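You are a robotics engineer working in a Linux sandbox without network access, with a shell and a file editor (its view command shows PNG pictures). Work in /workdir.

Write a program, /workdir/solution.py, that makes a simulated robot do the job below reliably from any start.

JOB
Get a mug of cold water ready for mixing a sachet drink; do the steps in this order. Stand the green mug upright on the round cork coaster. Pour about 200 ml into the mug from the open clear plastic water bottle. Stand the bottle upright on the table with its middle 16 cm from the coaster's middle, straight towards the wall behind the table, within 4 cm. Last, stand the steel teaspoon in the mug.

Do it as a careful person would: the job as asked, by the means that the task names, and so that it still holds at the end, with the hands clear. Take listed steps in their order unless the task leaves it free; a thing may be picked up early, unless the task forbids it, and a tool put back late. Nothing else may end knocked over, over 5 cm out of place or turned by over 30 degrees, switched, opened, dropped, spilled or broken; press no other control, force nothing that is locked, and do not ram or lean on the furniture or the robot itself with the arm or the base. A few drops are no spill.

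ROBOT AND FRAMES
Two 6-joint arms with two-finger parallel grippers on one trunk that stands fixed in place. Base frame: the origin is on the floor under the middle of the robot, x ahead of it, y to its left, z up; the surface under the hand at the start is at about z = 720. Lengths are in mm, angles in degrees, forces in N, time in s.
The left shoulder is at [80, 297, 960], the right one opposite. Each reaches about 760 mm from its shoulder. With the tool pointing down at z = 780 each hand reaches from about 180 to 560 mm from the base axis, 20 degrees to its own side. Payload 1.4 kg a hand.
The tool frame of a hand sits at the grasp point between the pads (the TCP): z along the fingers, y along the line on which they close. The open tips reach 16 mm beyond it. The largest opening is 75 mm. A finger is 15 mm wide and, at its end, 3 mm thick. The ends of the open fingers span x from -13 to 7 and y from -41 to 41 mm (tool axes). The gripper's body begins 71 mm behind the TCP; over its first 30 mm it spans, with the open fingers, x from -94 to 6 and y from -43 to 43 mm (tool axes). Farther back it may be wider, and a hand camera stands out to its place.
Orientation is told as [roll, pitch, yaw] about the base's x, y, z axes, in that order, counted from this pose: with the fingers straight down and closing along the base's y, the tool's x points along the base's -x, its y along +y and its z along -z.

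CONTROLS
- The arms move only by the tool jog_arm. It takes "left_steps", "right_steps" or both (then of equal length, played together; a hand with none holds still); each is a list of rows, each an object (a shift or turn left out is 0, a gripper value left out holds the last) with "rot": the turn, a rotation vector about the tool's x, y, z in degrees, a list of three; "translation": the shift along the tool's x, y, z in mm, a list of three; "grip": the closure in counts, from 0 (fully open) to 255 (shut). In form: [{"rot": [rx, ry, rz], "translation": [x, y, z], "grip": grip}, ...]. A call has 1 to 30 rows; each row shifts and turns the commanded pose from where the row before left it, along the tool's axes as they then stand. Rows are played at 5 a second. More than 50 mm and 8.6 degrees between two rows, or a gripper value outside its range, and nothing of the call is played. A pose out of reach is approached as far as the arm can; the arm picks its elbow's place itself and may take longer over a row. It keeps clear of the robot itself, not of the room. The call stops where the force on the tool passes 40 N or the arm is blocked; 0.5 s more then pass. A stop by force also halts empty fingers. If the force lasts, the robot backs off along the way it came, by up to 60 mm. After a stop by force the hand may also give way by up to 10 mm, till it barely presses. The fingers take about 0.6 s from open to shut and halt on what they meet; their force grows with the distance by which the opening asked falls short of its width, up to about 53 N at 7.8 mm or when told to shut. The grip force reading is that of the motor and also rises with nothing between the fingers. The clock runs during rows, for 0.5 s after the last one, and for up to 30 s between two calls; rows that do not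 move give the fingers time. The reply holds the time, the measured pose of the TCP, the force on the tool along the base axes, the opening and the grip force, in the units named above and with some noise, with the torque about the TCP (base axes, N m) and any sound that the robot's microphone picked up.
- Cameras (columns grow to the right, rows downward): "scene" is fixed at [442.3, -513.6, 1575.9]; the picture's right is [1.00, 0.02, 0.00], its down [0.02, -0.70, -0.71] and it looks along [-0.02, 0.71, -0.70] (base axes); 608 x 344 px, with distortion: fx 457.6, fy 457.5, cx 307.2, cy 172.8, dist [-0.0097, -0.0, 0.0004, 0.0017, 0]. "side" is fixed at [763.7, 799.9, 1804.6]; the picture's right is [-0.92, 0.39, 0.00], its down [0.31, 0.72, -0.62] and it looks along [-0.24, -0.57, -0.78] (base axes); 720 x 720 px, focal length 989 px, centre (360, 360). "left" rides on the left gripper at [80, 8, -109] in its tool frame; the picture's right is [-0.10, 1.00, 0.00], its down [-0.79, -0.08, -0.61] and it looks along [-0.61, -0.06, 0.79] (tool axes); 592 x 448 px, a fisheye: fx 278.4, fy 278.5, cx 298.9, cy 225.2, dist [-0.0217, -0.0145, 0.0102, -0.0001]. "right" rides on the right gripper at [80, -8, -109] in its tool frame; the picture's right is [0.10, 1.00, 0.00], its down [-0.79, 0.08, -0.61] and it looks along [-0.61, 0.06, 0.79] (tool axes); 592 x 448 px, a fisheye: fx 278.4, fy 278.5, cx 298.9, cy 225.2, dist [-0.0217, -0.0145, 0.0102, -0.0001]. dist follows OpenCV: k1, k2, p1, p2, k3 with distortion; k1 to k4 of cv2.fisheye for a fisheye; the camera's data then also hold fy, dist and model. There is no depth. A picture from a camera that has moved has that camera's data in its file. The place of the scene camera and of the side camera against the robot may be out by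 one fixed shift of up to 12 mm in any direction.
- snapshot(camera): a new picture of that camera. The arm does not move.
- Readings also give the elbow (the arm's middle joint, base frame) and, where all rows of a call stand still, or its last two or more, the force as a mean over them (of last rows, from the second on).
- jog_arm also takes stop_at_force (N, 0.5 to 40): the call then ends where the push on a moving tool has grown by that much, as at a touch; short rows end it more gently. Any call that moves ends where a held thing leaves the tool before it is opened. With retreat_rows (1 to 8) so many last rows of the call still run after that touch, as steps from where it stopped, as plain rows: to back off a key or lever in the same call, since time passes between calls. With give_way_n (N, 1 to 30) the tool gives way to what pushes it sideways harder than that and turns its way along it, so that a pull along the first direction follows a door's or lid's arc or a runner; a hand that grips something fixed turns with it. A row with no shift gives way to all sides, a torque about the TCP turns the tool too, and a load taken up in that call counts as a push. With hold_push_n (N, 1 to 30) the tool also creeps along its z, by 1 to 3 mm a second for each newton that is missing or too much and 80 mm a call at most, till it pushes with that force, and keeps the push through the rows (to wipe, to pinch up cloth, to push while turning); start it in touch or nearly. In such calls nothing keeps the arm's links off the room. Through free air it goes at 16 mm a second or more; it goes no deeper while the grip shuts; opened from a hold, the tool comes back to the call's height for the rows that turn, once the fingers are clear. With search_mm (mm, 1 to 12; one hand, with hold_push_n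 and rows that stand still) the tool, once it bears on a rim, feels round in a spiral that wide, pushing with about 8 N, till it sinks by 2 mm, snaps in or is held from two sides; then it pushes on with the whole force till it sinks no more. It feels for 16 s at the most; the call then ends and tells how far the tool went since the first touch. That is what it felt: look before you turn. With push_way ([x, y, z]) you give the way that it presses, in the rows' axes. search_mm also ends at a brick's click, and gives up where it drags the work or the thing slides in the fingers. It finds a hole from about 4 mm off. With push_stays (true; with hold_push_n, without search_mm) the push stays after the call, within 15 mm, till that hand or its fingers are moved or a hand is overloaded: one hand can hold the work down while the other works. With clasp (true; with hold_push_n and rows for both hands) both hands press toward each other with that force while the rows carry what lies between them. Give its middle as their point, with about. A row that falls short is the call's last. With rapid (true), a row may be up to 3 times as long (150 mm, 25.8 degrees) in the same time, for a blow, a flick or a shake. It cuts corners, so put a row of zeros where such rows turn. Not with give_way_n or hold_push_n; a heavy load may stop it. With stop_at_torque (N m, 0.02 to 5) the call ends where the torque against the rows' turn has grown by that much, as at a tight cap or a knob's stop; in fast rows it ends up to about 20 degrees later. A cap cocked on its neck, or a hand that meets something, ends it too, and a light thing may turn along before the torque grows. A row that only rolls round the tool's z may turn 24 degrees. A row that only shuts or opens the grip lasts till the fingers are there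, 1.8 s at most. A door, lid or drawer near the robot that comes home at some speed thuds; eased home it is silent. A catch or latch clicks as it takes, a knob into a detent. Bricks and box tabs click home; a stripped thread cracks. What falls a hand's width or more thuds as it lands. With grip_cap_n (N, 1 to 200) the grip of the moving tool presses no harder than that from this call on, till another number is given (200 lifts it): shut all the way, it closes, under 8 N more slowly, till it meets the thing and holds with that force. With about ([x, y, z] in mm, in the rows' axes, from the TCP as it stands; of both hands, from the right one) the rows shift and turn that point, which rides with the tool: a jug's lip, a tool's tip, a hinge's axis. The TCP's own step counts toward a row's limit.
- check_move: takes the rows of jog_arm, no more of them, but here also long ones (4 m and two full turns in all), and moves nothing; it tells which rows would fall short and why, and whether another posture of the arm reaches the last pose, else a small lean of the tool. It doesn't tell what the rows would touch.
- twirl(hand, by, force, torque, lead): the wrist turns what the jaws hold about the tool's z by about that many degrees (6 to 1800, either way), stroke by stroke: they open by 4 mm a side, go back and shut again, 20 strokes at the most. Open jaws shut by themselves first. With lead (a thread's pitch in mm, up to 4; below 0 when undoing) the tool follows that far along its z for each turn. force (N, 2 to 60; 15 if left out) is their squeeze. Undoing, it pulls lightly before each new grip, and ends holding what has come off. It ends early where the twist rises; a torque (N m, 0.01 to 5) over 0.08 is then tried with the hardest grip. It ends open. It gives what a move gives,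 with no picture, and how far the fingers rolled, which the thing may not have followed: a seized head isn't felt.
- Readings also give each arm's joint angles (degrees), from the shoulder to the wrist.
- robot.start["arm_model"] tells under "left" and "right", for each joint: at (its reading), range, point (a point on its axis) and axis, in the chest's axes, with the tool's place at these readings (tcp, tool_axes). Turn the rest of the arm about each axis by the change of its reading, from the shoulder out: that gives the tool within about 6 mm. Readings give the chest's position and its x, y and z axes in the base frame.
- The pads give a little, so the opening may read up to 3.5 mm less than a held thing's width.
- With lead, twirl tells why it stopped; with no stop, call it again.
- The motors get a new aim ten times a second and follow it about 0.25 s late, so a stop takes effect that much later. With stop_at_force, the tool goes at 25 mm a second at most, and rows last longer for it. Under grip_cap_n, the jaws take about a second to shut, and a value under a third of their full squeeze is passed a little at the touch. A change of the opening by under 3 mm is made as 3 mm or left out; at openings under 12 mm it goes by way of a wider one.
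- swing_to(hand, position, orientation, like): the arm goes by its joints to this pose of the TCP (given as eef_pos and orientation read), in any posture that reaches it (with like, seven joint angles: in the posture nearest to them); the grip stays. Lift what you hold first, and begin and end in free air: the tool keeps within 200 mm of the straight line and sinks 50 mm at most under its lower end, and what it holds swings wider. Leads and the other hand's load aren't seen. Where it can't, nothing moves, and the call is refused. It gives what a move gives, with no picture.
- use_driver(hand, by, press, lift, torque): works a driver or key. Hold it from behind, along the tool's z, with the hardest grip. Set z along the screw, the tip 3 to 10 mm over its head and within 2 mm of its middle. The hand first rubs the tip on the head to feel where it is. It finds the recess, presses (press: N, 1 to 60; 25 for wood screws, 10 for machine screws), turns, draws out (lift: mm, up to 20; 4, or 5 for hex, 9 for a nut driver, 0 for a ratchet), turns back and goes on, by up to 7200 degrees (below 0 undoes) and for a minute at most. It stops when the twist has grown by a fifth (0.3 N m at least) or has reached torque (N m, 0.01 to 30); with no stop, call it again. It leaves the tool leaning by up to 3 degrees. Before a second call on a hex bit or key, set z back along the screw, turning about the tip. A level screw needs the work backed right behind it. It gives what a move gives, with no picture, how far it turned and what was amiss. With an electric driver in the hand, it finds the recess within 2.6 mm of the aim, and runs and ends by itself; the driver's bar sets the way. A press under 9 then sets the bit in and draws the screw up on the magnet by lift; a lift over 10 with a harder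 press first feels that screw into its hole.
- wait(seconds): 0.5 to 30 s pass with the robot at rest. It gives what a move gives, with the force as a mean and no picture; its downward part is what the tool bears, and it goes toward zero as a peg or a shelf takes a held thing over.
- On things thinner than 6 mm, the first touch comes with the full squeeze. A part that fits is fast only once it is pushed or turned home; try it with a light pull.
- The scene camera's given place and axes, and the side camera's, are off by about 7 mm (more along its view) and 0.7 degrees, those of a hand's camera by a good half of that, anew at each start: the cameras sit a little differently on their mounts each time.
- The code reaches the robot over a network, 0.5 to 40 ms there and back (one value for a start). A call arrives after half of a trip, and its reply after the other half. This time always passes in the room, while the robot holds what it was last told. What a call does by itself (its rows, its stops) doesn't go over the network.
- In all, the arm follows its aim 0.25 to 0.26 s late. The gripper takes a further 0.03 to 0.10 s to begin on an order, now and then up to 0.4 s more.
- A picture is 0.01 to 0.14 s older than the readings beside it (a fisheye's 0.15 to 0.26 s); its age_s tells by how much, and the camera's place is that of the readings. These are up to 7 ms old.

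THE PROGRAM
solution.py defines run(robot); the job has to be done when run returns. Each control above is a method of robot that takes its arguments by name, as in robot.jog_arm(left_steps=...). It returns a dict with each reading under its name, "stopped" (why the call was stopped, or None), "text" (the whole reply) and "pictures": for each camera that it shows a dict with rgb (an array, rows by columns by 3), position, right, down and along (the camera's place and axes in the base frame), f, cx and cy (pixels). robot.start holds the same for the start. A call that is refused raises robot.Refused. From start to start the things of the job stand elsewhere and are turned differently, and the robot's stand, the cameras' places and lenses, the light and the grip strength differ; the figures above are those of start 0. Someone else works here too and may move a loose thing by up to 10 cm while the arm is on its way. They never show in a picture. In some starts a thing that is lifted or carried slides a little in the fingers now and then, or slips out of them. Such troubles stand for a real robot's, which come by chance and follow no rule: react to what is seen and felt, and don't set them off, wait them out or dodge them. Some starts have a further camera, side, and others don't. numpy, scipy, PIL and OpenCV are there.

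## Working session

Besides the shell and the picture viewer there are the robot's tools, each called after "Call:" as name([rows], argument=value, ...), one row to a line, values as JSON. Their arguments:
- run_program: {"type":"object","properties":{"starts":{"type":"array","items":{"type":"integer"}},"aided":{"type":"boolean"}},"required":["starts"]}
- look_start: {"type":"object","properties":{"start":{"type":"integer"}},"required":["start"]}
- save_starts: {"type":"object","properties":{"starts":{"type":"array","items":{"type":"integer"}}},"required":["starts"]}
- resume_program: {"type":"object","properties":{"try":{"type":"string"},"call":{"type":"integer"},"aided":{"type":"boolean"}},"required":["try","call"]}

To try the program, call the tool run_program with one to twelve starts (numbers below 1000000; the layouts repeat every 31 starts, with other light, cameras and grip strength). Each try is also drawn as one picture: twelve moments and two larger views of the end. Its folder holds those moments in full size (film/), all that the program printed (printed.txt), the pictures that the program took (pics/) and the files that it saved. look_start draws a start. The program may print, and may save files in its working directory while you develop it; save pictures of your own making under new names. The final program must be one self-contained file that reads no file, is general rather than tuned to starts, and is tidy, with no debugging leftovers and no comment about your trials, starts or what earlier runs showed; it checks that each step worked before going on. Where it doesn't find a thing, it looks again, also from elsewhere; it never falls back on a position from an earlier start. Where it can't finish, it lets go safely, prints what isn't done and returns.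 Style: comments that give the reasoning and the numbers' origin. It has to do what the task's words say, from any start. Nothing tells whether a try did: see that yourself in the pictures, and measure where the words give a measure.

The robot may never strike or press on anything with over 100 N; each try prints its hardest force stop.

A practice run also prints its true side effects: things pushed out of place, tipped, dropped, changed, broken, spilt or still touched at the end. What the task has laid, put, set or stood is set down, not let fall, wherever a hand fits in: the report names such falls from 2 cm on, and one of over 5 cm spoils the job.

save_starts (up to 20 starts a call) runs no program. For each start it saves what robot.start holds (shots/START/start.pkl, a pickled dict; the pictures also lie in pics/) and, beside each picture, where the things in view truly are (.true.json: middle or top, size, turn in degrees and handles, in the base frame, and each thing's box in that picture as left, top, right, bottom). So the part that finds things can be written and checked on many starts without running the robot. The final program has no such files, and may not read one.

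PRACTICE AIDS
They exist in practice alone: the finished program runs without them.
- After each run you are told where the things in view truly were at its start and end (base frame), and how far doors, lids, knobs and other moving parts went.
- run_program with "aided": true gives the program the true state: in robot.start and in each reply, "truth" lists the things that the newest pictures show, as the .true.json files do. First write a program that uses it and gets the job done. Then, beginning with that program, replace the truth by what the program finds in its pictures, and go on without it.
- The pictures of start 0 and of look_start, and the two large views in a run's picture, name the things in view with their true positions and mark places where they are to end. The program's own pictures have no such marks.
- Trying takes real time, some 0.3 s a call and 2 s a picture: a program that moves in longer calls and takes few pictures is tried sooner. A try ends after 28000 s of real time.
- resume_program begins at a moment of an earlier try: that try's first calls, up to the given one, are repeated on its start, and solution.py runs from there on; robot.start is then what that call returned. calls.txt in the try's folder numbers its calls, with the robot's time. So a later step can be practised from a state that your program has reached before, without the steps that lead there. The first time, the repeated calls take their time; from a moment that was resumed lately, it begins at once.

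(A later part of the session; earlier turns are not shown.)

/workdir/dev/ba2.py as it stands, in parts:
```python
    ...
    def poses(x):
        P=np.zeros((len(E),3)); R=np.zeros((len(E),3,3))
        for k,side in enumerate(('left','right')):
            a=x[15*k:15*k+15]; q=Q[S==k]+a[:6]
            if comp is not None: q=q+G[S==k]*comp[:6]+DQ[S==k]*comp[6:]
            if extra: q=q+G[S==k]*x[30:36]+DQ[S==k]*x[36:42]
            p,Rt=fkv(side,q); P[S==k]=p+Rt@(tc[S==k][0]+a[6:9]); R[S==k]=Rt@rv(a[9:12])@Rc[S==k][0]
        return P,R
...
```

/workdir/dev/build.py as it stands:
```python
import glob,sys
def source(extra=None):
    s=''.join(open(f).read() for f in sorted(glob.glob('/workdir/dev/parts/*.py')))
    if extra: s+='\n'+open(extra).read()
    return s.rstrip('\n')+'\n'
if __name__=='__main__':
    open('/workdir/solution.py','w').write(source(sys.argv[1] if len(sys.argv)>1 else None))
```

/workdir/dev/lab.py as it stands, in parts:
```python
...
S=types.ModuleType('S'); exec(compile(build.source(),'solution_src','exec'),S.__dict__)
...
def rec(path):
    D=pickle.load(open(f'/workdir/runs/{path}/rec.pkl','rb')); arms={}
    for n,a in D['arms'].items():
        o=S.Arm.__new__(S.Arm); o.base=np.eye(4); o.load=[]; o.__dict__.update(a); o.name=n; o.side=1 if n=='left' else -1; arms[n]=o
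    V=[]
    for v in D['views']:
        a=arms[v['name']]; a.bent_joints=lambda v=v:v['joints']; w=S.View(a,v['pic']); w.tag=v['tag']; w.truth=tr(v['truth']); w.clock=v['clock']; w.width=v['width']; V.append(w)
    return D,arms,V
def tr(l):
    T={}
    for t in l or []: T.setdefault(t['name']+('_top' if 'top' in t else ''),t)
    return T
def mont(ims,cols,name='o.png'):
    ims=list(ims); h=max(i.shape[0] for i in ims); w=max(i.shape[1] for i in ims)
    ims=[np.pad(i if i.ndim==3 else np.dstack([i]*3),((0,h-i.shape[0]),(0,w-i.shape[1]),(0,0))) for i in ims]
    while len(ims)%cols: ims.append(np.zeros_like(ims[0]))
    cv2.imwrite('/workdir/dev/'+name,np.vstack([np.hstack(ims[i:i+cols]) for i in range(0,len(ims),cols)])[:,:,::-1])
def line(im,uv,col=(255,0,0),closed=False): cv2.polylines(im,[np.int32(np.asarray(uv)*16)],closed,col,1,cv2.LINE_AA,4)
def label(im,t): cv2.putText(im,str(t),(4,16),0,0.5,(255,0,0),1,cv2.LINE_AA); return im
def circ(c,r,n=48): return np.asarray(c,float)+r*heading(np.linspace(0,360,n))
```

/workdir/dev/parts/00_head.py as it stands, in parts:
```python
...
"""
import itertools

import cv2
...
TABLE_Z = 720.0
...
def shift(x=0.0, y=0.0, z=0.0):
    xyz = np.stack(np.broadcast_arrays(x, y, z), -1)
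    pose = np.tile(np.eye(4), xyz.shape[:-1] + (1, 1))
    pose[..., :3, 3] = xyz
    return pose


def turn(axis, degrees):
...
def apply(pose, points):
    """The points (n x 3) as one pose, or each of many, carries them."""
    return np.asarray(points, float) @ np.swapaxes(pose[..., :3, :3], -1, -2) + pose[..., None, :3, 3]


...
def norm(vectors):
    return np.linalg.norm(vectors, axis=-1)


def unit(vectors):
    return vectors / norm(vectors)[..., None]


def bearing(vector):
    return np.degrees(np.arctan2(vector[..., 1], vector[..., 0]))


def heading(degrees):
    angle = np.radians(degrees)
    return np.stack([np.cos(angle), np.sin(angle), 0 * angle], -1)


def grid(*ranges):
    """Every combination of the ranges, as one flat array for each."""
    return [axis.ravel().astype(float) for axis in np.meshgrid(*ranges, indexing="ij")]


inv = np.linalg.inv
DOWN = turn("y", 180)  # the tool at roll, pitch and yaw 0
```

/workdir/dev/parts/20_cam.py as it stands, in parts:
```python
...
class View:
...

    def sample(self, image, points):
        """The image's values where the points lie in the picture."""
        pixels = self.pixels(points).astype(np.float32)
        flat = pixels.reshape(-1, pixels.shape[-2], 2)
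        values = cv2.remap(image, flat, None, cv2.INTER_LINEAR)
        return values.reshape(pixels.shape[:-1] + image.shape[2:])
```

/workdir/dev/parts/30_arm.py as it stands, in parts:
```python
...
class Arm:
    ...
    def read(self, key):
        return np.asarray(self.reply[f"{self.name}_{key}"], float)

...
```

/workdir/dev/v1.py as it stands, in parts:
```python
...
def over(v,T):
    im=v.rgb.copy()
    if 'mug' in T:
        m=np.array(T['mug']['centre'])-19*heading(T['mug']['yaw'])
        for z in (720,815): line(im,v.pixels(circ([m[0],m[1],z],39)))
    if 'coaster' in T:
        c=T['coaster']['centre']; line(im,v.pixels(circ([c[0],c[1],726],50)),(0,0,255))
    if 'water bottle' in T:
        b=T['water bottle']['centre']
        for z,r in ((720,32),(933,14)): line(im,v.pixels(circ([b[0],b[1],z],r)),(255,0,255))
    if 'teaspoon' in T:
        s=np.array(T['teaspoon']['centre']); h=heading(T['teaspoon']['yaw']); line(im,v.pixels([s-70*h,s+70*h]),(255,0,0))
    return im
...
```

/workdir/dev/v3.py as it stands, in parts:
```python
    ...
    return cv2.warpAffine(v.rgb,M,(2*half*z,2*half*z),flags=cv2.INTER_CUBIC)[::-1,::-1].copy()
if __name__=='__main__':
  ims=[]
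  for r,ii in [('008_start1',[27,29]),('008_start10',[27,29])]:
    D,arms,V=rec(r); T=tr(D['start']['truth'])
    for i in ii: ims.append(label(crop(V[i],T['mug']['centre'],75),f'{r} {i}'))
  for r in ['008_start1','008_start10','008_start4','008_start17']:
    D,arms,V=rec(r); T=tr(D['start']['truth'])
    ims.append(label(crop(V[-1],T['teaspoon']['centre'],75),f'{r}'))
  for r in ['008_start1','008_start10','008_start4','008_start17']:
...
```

View /workdir/dev/o.png

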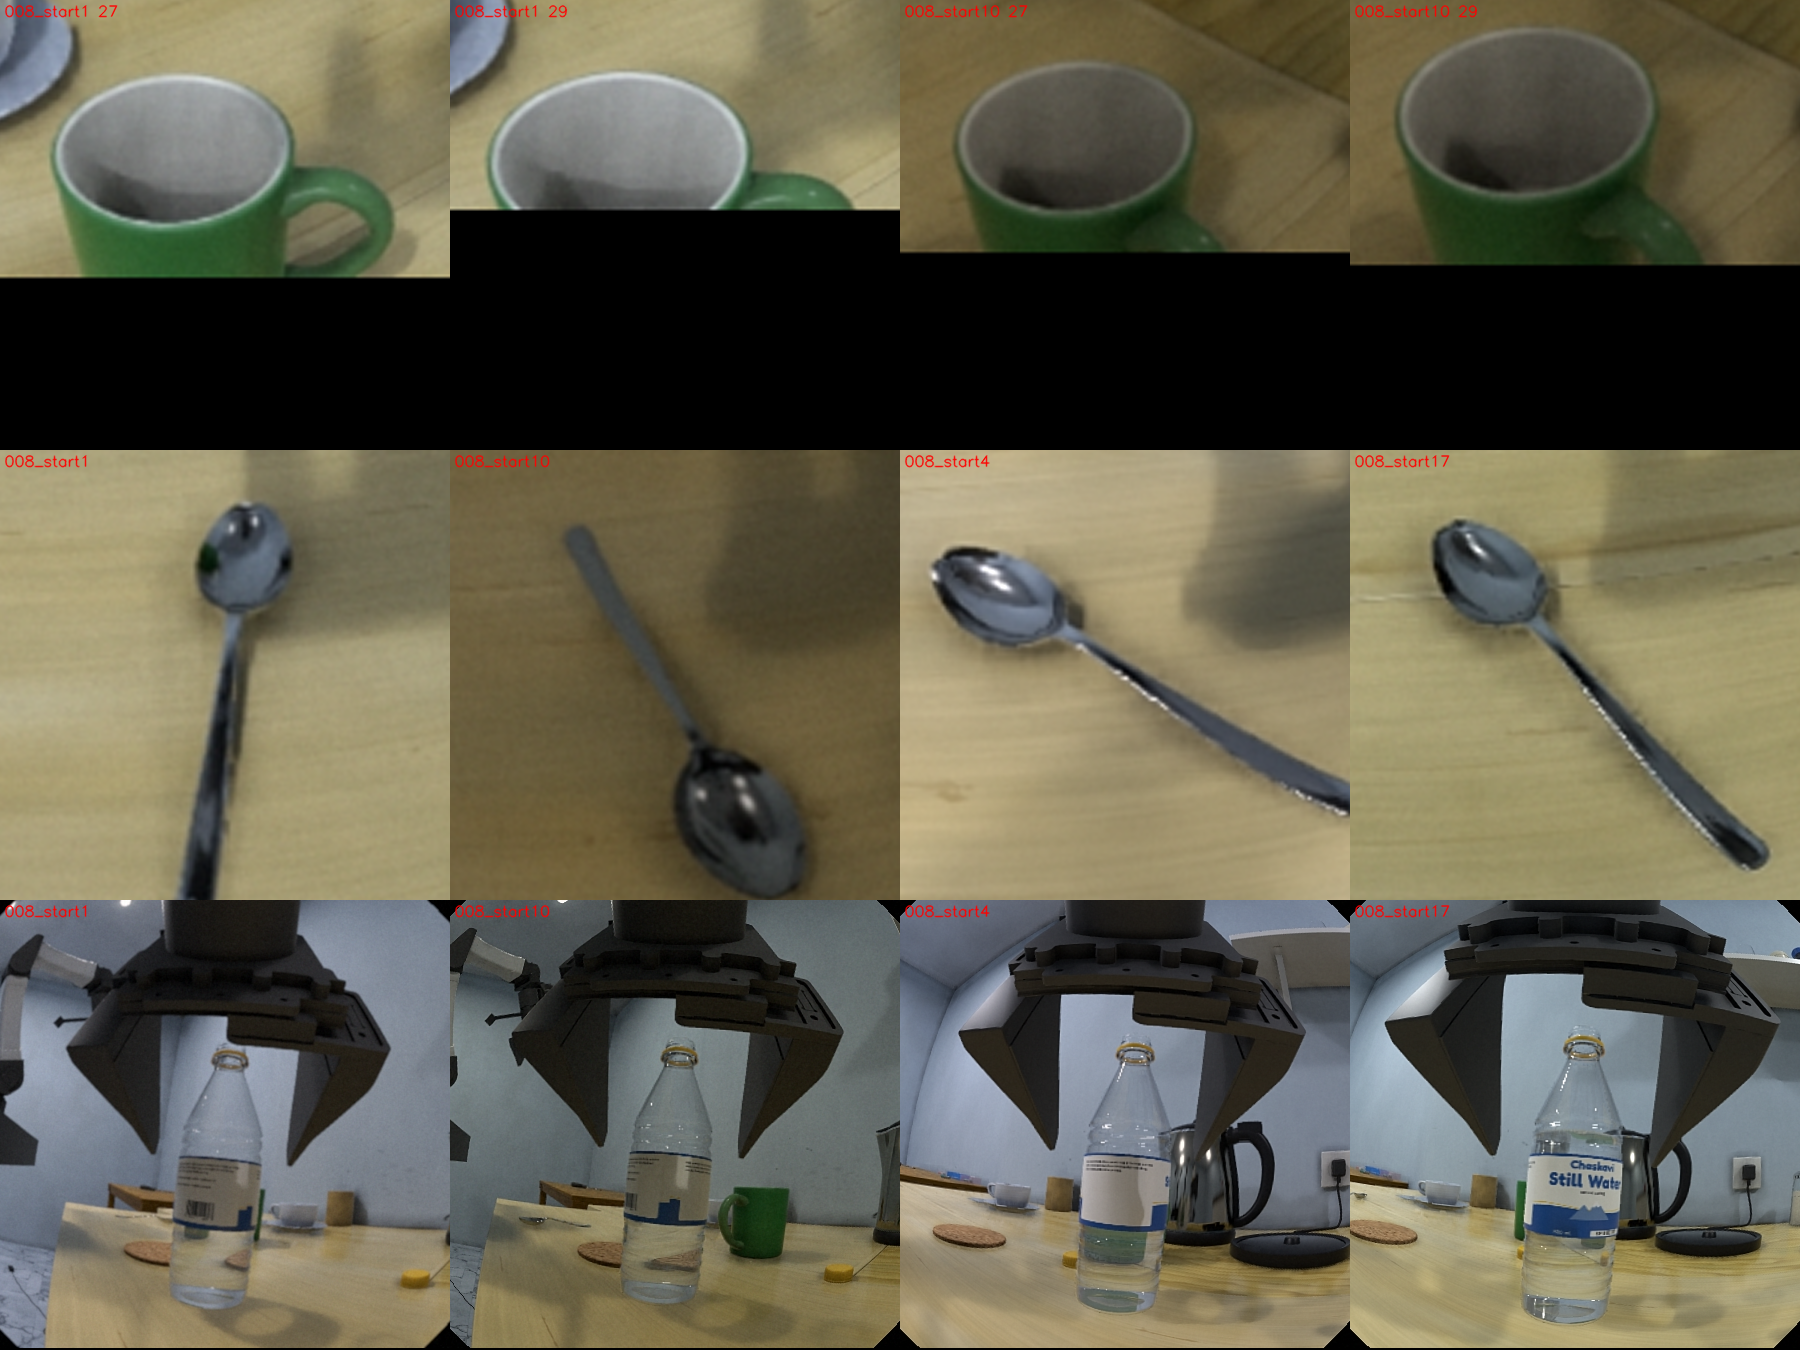

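```bash
cd /workdir/dev; cat > parts/50_see.py <<'EOF'

# ------------------------------------------------------------------ finding things
# Colours are taken as log(R/G) and log(B/G), less the table wood's. That cancels
# shadows, brightness and a camera's cast. A stain turns the two into a value from 0 to
# 1: (factor of the first, factor of the second, constant).

GREEN = (-2.5, 0.0, -0.5)
CORK = (5.0, 0.0, 0.0)
GREY = (0.0, 4.0, -0.2)
YELLOW = (0.5, -1.0, 0.5)
BLUE = (-1.0, 1.0, -0.5)


def tints(rgb):
    logs = np.log(cv2.GaussianBlur(rgb.astype(np.float32), (0, 0), 0.6) + 4)
    return np.ascontiguousarray(logs[..., [0, 2]] - logs[..., [1]])


def learn_wood(arm, views):
    """The table's tints as this arm's camera sees them."""
    table = np.column_stack(grid(np.arange(330, 700, 10), np.arange(-350, 350, 10), [TABLE_Z]))
    arm.wood = np.float32(0)
    arm.wood = np.nanmedian([view.tints_at(table) for view in views if view.arm is arm], axis=(0, 1))


def hoop(radius, z, half_span=180, count=24):
    """Points on a level circle, evenly to both sides of +x."""
    angles = np.linspace(-half_span, half_span, 2 * count + 1)[1::2]
    return np.asarray(radius)[..., None] * heading(angles) + [0, 0, z]


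def edge(stain, points, outward):
    """Marks for where a stain ends. A mark: stain, point, way to the stained side, way to the other."""
    points, outward = np.broadcast_arrays(points, outward)
    return np.stack([np.broadcast_to(stain, points.shape), points, -outward, outward], 1)


def stripe(stain, points, across):
    """Marks for a thin line of a stain."""
    marks = np.concatenate([edge(stain, points, across), edge(stain, points, -np.asarray(across))])
    return marks * np.array([1, 1, 0, 2])[:, None]


def flanks(stain, radius, heights):
    """Marks for both sides of a cylinder seen from +x; a near eye's rays graze it at about 80 degrees."""
    angles, z = grid([-80, 80], heights)
    return edge(stain, radius * heading(angles) + np.outer(z, UP), heading(angles))


def contrasts(view, shape, poses, gap, whole=True):
    """For each pose of a shape, each mark's contrast in the view; NaN where it is not in sight."""
    eye = np.einsum("nji,nj->ni", poses[:, :3, :3], view.eye - poses[:, :3, 3])
    parts = [(shape.round_marks, poses @ turn("z", bearing(eye)))]
    if whole and shape.own_marks is not None:
        parts = parts[:shape.round_is_outline] + [(shape.own_marks, poses)]
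    found = []
    for marks, frames in parts:
        stain, point, inward, outward = marks.transpose(1, 0, 2)
        inner, outer = (((view.tints_at(apply(frames, point + gap * way)) * stain[:, :2]).sum(-1) + stain[:, 2]).clip(0, 1)
                        for way in (inward, outward))
        found.append(inner - outer)
    return np.concatenate(found, 1)
EOF
python - <<'EOF'
p='/workdir/dev/parts/20_cam.py'; s=open(p).read()
a=s.index("    def sample(")
s=s[:a]+'''    def sample(self, image, points):
        """A float image's values where the points lie in the picture; NaN outside it."""
        pixels = self.pixels(points).astype(np.float32)
        values = cv2.remap(image, pixels.reshape(-1, *pixels.shape[-2:]), None, cv2.INTER_LINEAR,
                           borderValue=[np.nan] * 4)
        return values.reshape(pixels.shape[:-1] + image.shape[2:])

    @functools.cached_property
    def tints(self):
        """log(R/G) and log(B/G) of each pixel; NaN where the hand is in the way."""
        logs = np.log(cv2.GaussianBlur(self.rgb.astype(np.float32), (0, 0), 0.6) + 4)
        return np.where(self.arm.field[..., None], logs[..., [0, 2]] - logs[..., [1]], np.nan).copy()

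    def tints_at(self, points):
        return self.sample(self.tints, points) - self.arm.wood
'''
open(p,'w').write(s)
p='/workdir/dev/parts/00_head.py'; s=open(p).read()
s=s.replace("import itertools\n","import functools\nimport itertools\n").replace("inv = np.linalg.inv\n","inv = np.linalg.inv\nUP = np.array([0.0, 0.0, 1.0])\n")
open(p,'w').write(s)
p='/workdir/dev/lab.py'; s=open(p).read()
s=s.replace("    return D,arms,V","    for a in arms.values(): S.learn_wood(a,[v for v in V if v.tag=='survey'])\n    return D,arms,V")
open(p,'w').write(s)
EOF
cat > v4.py <<'EOF'
from lab import *
class Sh: own_marks=None
def climb(score,x,steps):
    x=np.array(x,float); moves=np.column_stack(grid(*[[0,-1,1]]*len(x)))
    for st in steps:
        for _ in range(20):
            k=score(x+moves*st,st).argmax(); x+=moves[k]*st
            if k==0: break
    return x
def plane(v,c,near=0,z=4):
    d=heading(bearing(v.eye-c)); s=np.cross(UP,d)
    Z,Y=np.meshgrid(np.arange(225,-5,-1/z),np.arange(-40,40,1/z),indexing='ij')
    P=c+Y[...,None]*s+Z[...,None]*UP+(np.sqrt((near**2-Y**2).clip(0)))[...,None]*d
    im=np.nan_to_num(v.sample(v.rgb.astype(np.float32),P)); im=np.uint8((im*200/np.percentile(im,98)).clip(0,255))
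    for h in range(0,225,10): line(im,[(0,(225-h)*z),(12,(225-h)*z)]); cv2.putText(im,str(h),(14,(225-h)*z+4),0,0.35,(255,0,0))
    return im
ims=[]
for r in ['008_start1','008_start4','008_start17']:
    D,arms,V=rec(r); T=tr(D['start']['truth']); b=np.array(T['water bottle']['centre']); b[2]=720
    Sh.round_marks=flanks(GREY,32,np.arange(10,110,8))
    x=climb(lambda X,st: sum(np.nansum(contrasts(v,Sh,shift(X[:,0],X[:,1],720),max(st,1.5)),1) for v in V[:24]),b[:2],[4,2,1,.5,.25])
    print(x-b[:2]); c=np.r_[x,720]
    ims+=[plane(V[25],c),plane(V[25],c,32)]
mont(ims,6)
EOF
python v4.py
```

```text
[-3.75  1.5 ]
[-1.25 -1.25]
[-1.25 -1.5 ]
```

View /workdir/dev/o.png

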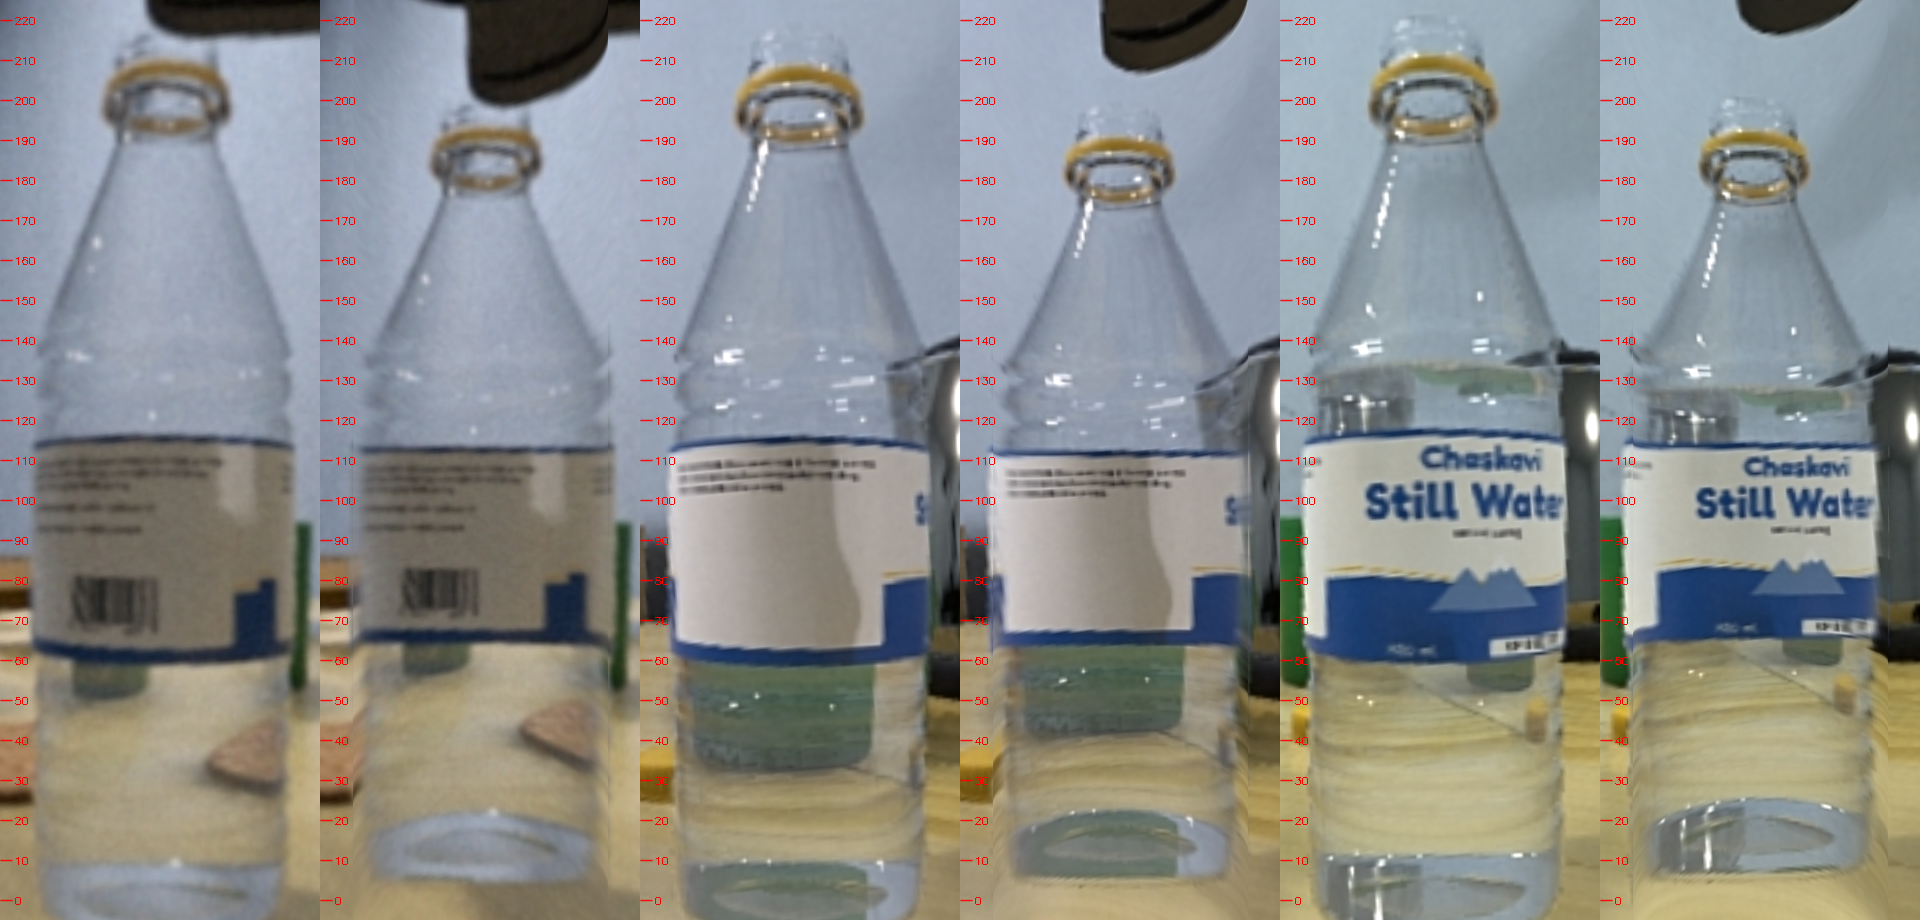

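```bash
cd /workdir/dev; cat > v5.py <<'EOF'
from lab import *
exec(open('v4.py').read().split('ims=[]')[0])
def rect(v,c,ex,ey,xr,yr,z=4):
    Y,X=np.meshgrid(np.arange(yr[1],yr[0],-1/z),np.arange(xr[0],xr[1],1/z),indexing='ij')
    im=np.nan_to_num(v.sample(v.rgb.astype(np.float32),c+X[...,None]*ex+Y[...,None]*ey)); im=np.uint8((im*200/(1+np.percentile(im,98))).clip(0,255))
    for h in range(yr[0]//10*10,yr[1],10): line(im,[(0,(yr[1]-h)*z),(12,(yr[1]-h)*z)]); cv2.putText(im,str(h),(14,(yr[1]-h)*z+4),0,0.35,(255,0,0))
    for h in range(xr[0]//10*10,xr[1],10): line(im,[((h-xr[0])*z,0),((h-xr[0])*z,12)]); cv2.putText(im,str(h),((h-xr[0])*z-8,24),0,0.35,(255,0,0))
    return im
if __name__=='__main__':
  ims=[]
  for r in ['008_start1','008_start4','008_start17','008_start10']:
    D,arms,V=rec(r); T=tr(D['start']['truth']); yaw=T['mug']['yaw']; m=np.array(T['mug']['centre'])-19*heading(yaw); m[2]=720
    Sh.round_marks=np.concatenate([flanks(GREEN,39,np.arange(10,90,8)),edge(GREEN,hoop(37.5,95,70,10),UP),edge(GREEN,hoop(38,2,60,10),-UP)])
    x=climb(lambda X,st: sum(np.nansum(contrasts(v,Sh,shift(X[:,0],X[:,1],720),max(st,1.5)),1) for v in V),m[:2],[4,2,1,.5,.25])
    print(x-m[:2]); c=np.r_[x,720]
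    n=heading(yaw+90)
    sc=[abs(unit(v.eye-c)@n)**2/norm(v.eye-c)*np.isfinite(v.tints_at(c+np.array([[0,0,0],[0,0,95]]))).all() for v in V]
    v=V[int(np.argmax(sc))]; print(v.eye-c)
    ims.append(rect(v,c,heading(yaw),UP,(-50,90),(-15,115),3))
  for r in ['008_start1','008_start4','008_start17','008_start10']:
    D,arms,V=rec(r); T=tr(D['start']['truth']); yaw=T['teaspoon']['yaw']; c=np.array(T['teaspoon']['centre'])
    ims.append(rect(V[-1],c,heading(yaw),heading(yaw+90),(-80,80),(-30,30),3)[:,:]); print(V[-1].eye-c,yaw)
    n=heading(yaw+90)
    sc=[abs(unit(v.eye-c)@n)**4/norm(v.eye-c)*np.isfinite(v.tints_at(c+np.array([[0,0,0],[0,0,5]]))).all() for v in V]
    v=V[int(np.argmax(sc))]; print(v.eye-c); c[2]=720
    ims[-1]=np.vstack([ims[-1],rect(v,c,heading(yaw),UP,(-80,80),(-30,40),3)])
  mont(ims,4)
EOF
python v5.py
```

```text
[-10.5   -0.75]
[-229.32  183.28  206.59]
[2.25 0.75]
[-237.9  -355.95  339.89]
[ 0.5  -2.75]
[-409.16 -203.15   96.96]
[-5.5   9.25]
[-183.02 -527.74  332.17]
[-117.36   10.87  199.59] -13.0
[-166.84 -583.88   89.02]
[-112.62    7.53  197.76] 48.0
[-143.14  404.26  369.43]
[-110.34    9.43  201.74] 31.0
[-111.69  400.02  325.93]
[-114.5    13.11  202.85] -163.0
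[ -91.6  -455.95   84.23]
```

View /workdir/dev/o.png

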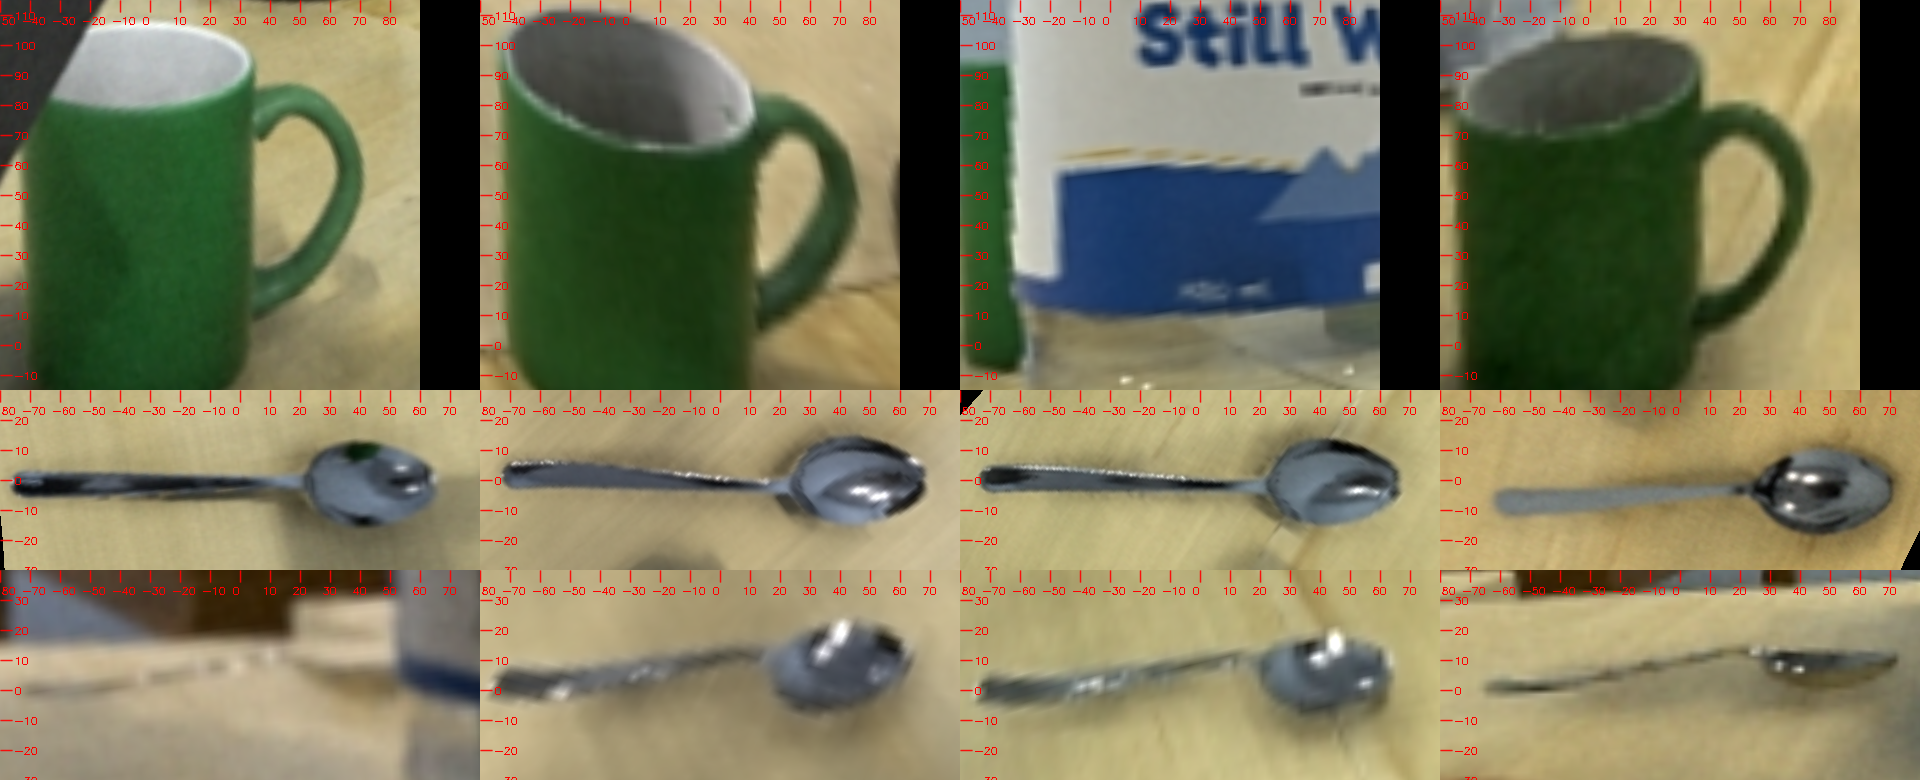

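```bash
cd /workdir/dev; cat > v6.py <<'EOF'
from lab import *
exec(open('v4.py').read().split('ims=[]')[0])
def zoom(v,c,curves,half=55,z=3):
    u,w=v.pixels(np.array([c]))[0]
    M=np.array([[-z,0,half*z+z*u],[0,-z,half*z+z*w]],float)
    im=cv2.warpAffine(v.rgb,M,(int(2*half*z),int(2*half*z)),flags=cv2.INTER_CUBIC)
    for P,col in curves: line(im,v.pixels(P)@M[:,:2].T+M[:,2],col)
    return im
if __name__=='__main__':
  ims=[]
  for r in ['008_start1']:
    D,arms,V=rec(r); T=tr(D['start']['truth']); yaw=T['mug']['yaw']; m=np.array(T['mug']['centre'])-19*heading(yaw); m[2]=720
    Sh.round_marks=np.concatenate([flanks(GREEN,39,np.arange(10,90,8)),edge(GREEN,hoop(37.5,95,70,10),UP),edge(GREEN,hoop(38,2,60,10),-UP)])
    for i,v in enumerate(V):
      if np.isfinite(v.tints_at(m+np.array([[0,0,0],[0,0,95]]))).all():
        x=climb(lambda X,st: np.nansum(contrasts(v,Sh,shift(X[:,0],X[:,1],720),max(st,1.5)),1),m[:2],[4,2,1,.5,.25]); c=np.r_[x,720]
        print(i,x-m[:2],np.nanmean(contrasts(v,Sh,shift(*c)[None],1.5)))
        ims.append(label(zoom(v,m+45*UP,[(circ(m+95*UP,39),(255,0,0)),(circ(m,39),(255,0,0)),(circ(c+95*UP,39),(0,0,255))]),i))
  mont(ims[:18],6)
EOF
python v6.py
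```

```text
0 [-6.75 -4.  ] 0.27087335735559465
1 [-1.25  1.  ] 0.20104482527822257
2 [-2.  2.] 0.26801380440592765
3 [0.75 2.5 ] 0.11232108511030674
5 [-5.75  3.25] 0.10338388327509165
7 [-6.25 -4.  ] 0.2663000777363777
9 [-7.25 -3.  ] 0.26363751478493214
10 [-5.75 -1.75] 0.24987046830356122
11 [ -5.75 -11.75] 0.19556505288928747
12 [0.  3.5] 0.15045918338000774
13 [-0.75 -2.  ] 0.16214382834732533
14 [2.5 7. ] 0.13104646354913713
15 [-11.    2.5] 0.20973544754087925
16 [-11.   0.] 0.21761006042361258
17 [-3.5  -3.25] 0.10863230135291815
18 [-4.75 -4.25] 0.210919102281332
20 [-14.5  -3. ] 0.2058955106884241
22 [-18.75  -7.5 ] 0.21058330405503511
23 [-16.75  -8.25] 0.19439612552523614
24 [-7.5  6.5] 0.07911422550678253
25 [ 0.5 10.5] 0.10214770119637251
26 [-12.25  -2.75] 0.20155318677425385
28 [-5.5  0. ] 0.35722842942923305
30 [-7.75 -2.75] 0.2275043535977602
31 [-9.   -2.25] 0.3164758369326591
32 [-4.25  2.5 ] 0.4251415013815417
```

View /workdir/dev/o.png

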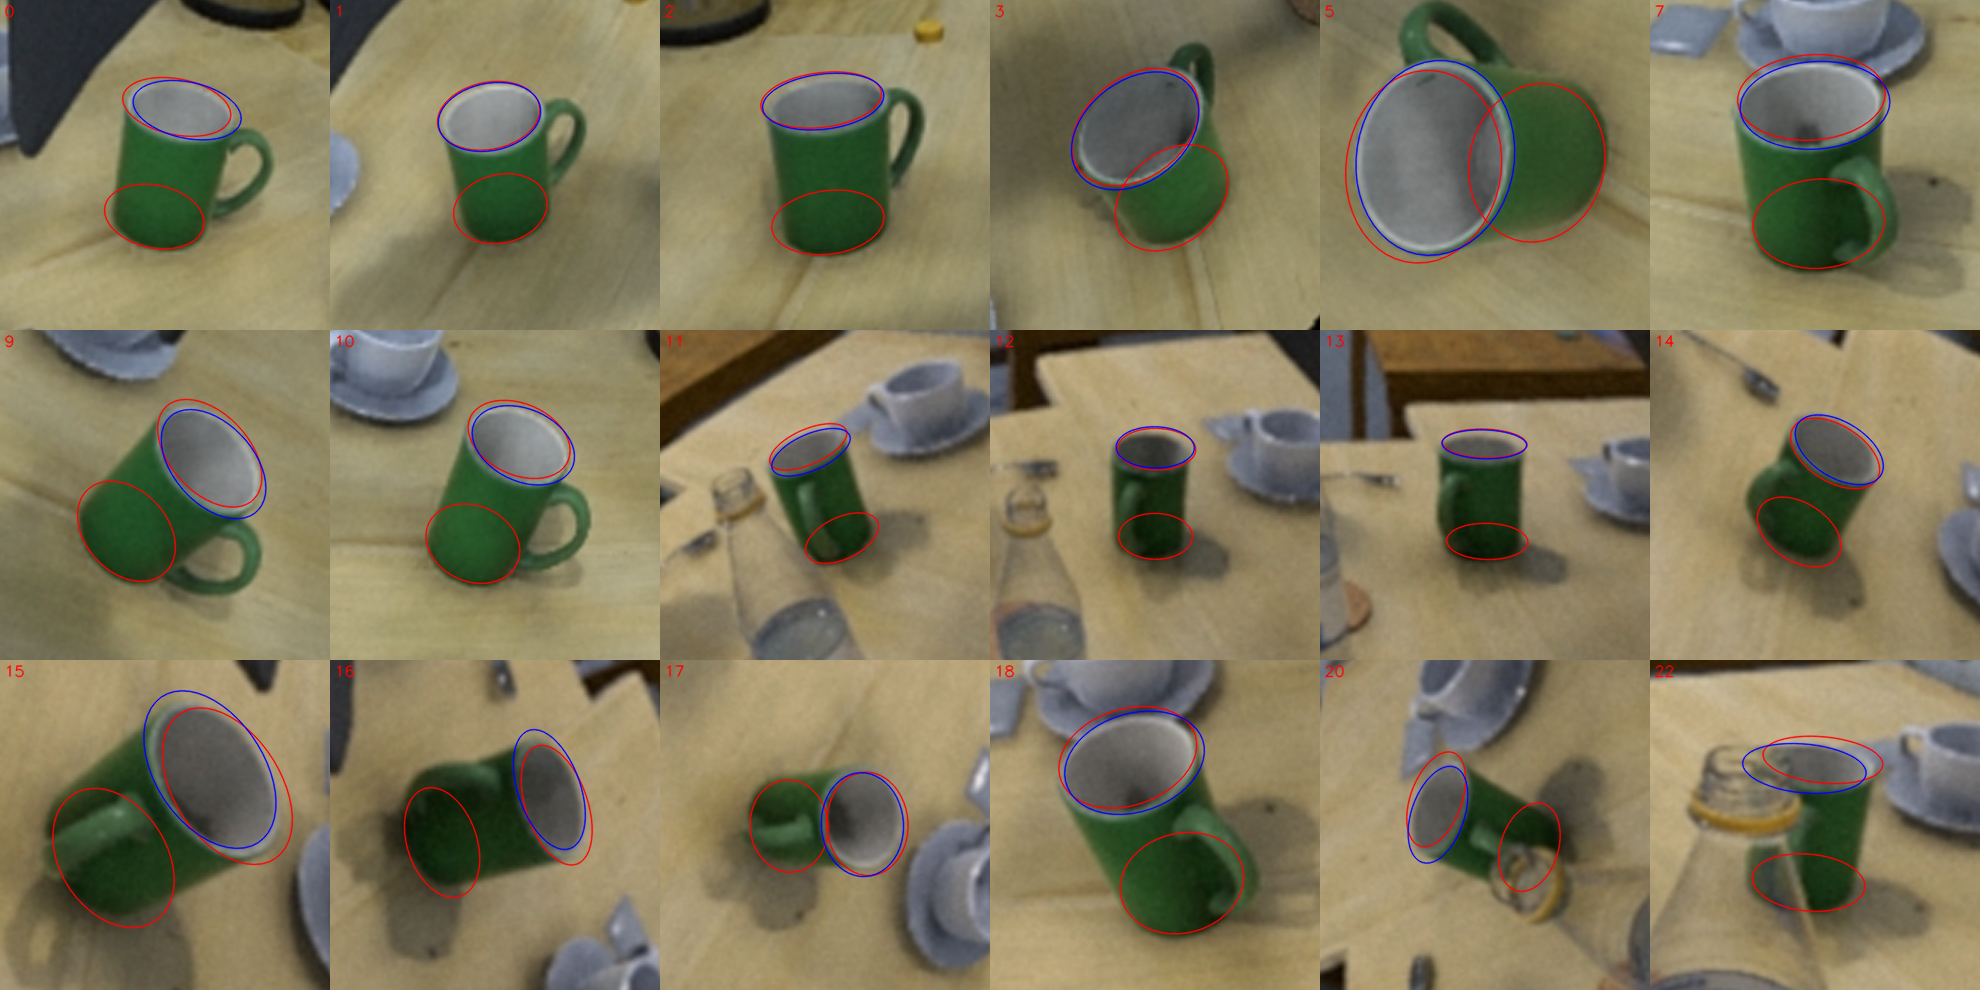

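```bash
cd /workdir/dev; cat > v7.py <<'EOF'
from lab import *
exec(open('v4.py').read().split('ims=[]')[0])
from scipy.optimize import minimize
R=[rec(r) for r in ['008_start1','008_start4','008_start17','008_start10']]
def marks(p,G): return np.concatenate([flanks(G,p[0],np.arange(12,90,8)),edge(G,hoop(p[1],p[2],70,10),unit(UP-0.7*hoop(1,0,70,10))),edge(G,hoop(p[3],p[4],60,10),unit(hoop(1,0,60,10)-UP))])
for G in [(-2.5,0,-0.5),(-3.3,0,-0.5),(-4,0,-0.6)]:
  for gap in (2.5,4):
    M=[]
    for D,arms,V in R:
        T=tr(D['start']['truth']); yaw=T['mug']['yaw']; m=np.array(T['mug']['centre'])-19*heading(yaw); M.append(m[:2])
    p=np.array([36,37,92,34,2.]); X=[m.copy() for m in M]
    def sc(V,X): return sum(np.nansum(contrasts(v,Sh,shift(X[:,0],X[:,1],720),gap),1) for v in V)
    for it in range(2):
        Sh.round_marks=marks(p,G)
        X=[climb(lambda X,st:sc(V,X),x,[2,1,.5,.25]) for (D,a,V),x in zip(R,X)]
        def f(p):
            Sh.round_marks=marks(p,G); return -sum(sc(V,x[None])[0] for (D,a,V),x in zip(R,X))
        for j in range(5):
            c=np.arange(-3,3.1,.5); p[j]+=c[np.argmin([f(p+d*np.eye(5)[j]) for d in c])]
    Sh.round_marks=marks(p,G)
    E=[]
    for (D,a,V),x in zip(R,X):
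        for v in V:
            if np.isfinite(contrasts(v,Sh,shift(*x,720)[None],gap)).mean()>0.9: E.append(norm(climb(lambda X,st:sc([v],X),x,[2,1,.5,.25])-x))
    print(G,gap,p,f(p),(np.array(X)-M).ravel(),np.percentile(E,[50,80,95]))
EOF
time python v7.py
```

```text
(-2.5, 0, -0.5) 2.5 [35.  37.  92.  35.   1.5] -2363.209825910628 [-5.75  0.25 -1.    0.   -2.25 -1.75 -4.    6.5 ] [1.54 3.73 6.56]
(-2.5, 0, -0.5) 4 [35.  35.5 90.5 33.5  1. ] -2865.9691661447287 [-5.5   0.   -1.   -0.25 -2.   -2.   -3.5   6.5 ] [2.37 4.07 7.12]
(-3.3, 0, -0.5) 2.5 [36.  36.  92.5 36.   1.5] -2650.9638643682 [-5.75  0.5  -1.    0.   -2.5  -1.75 -4.    6.5 ] [1.52 3.6  7.45]
(-3.3, 0, -0.5) 4 [36.  35.5 91.5 35.   1. ] -3097.689825452864 [-5.5   0.25 -1.25 -0.5  -2.25 -1.75 -3.75  6.5 ] [2.24 3.73 7.16]
(-4, 0, -0.6) 2.5 [36.5 35.5 92.5 36.   1. ] -2759.3772519230847 [-5.75  0.25 -1.    0.   -2.5  -1.75 -3.75  6.5 ] [1.77 3.56 6.39]
(-4, 0, -0.6) 4 [36.5 35.  91.5 35.5  1.5] -3171.192264807225 [-5.5   0.25 -1.25 -0.5  -2.   -1.5  -3.75  6.5 ] [2.7  3.98 6.98]
real	0m18.120s
user	0m17.835s
sys	0m0.471s
```

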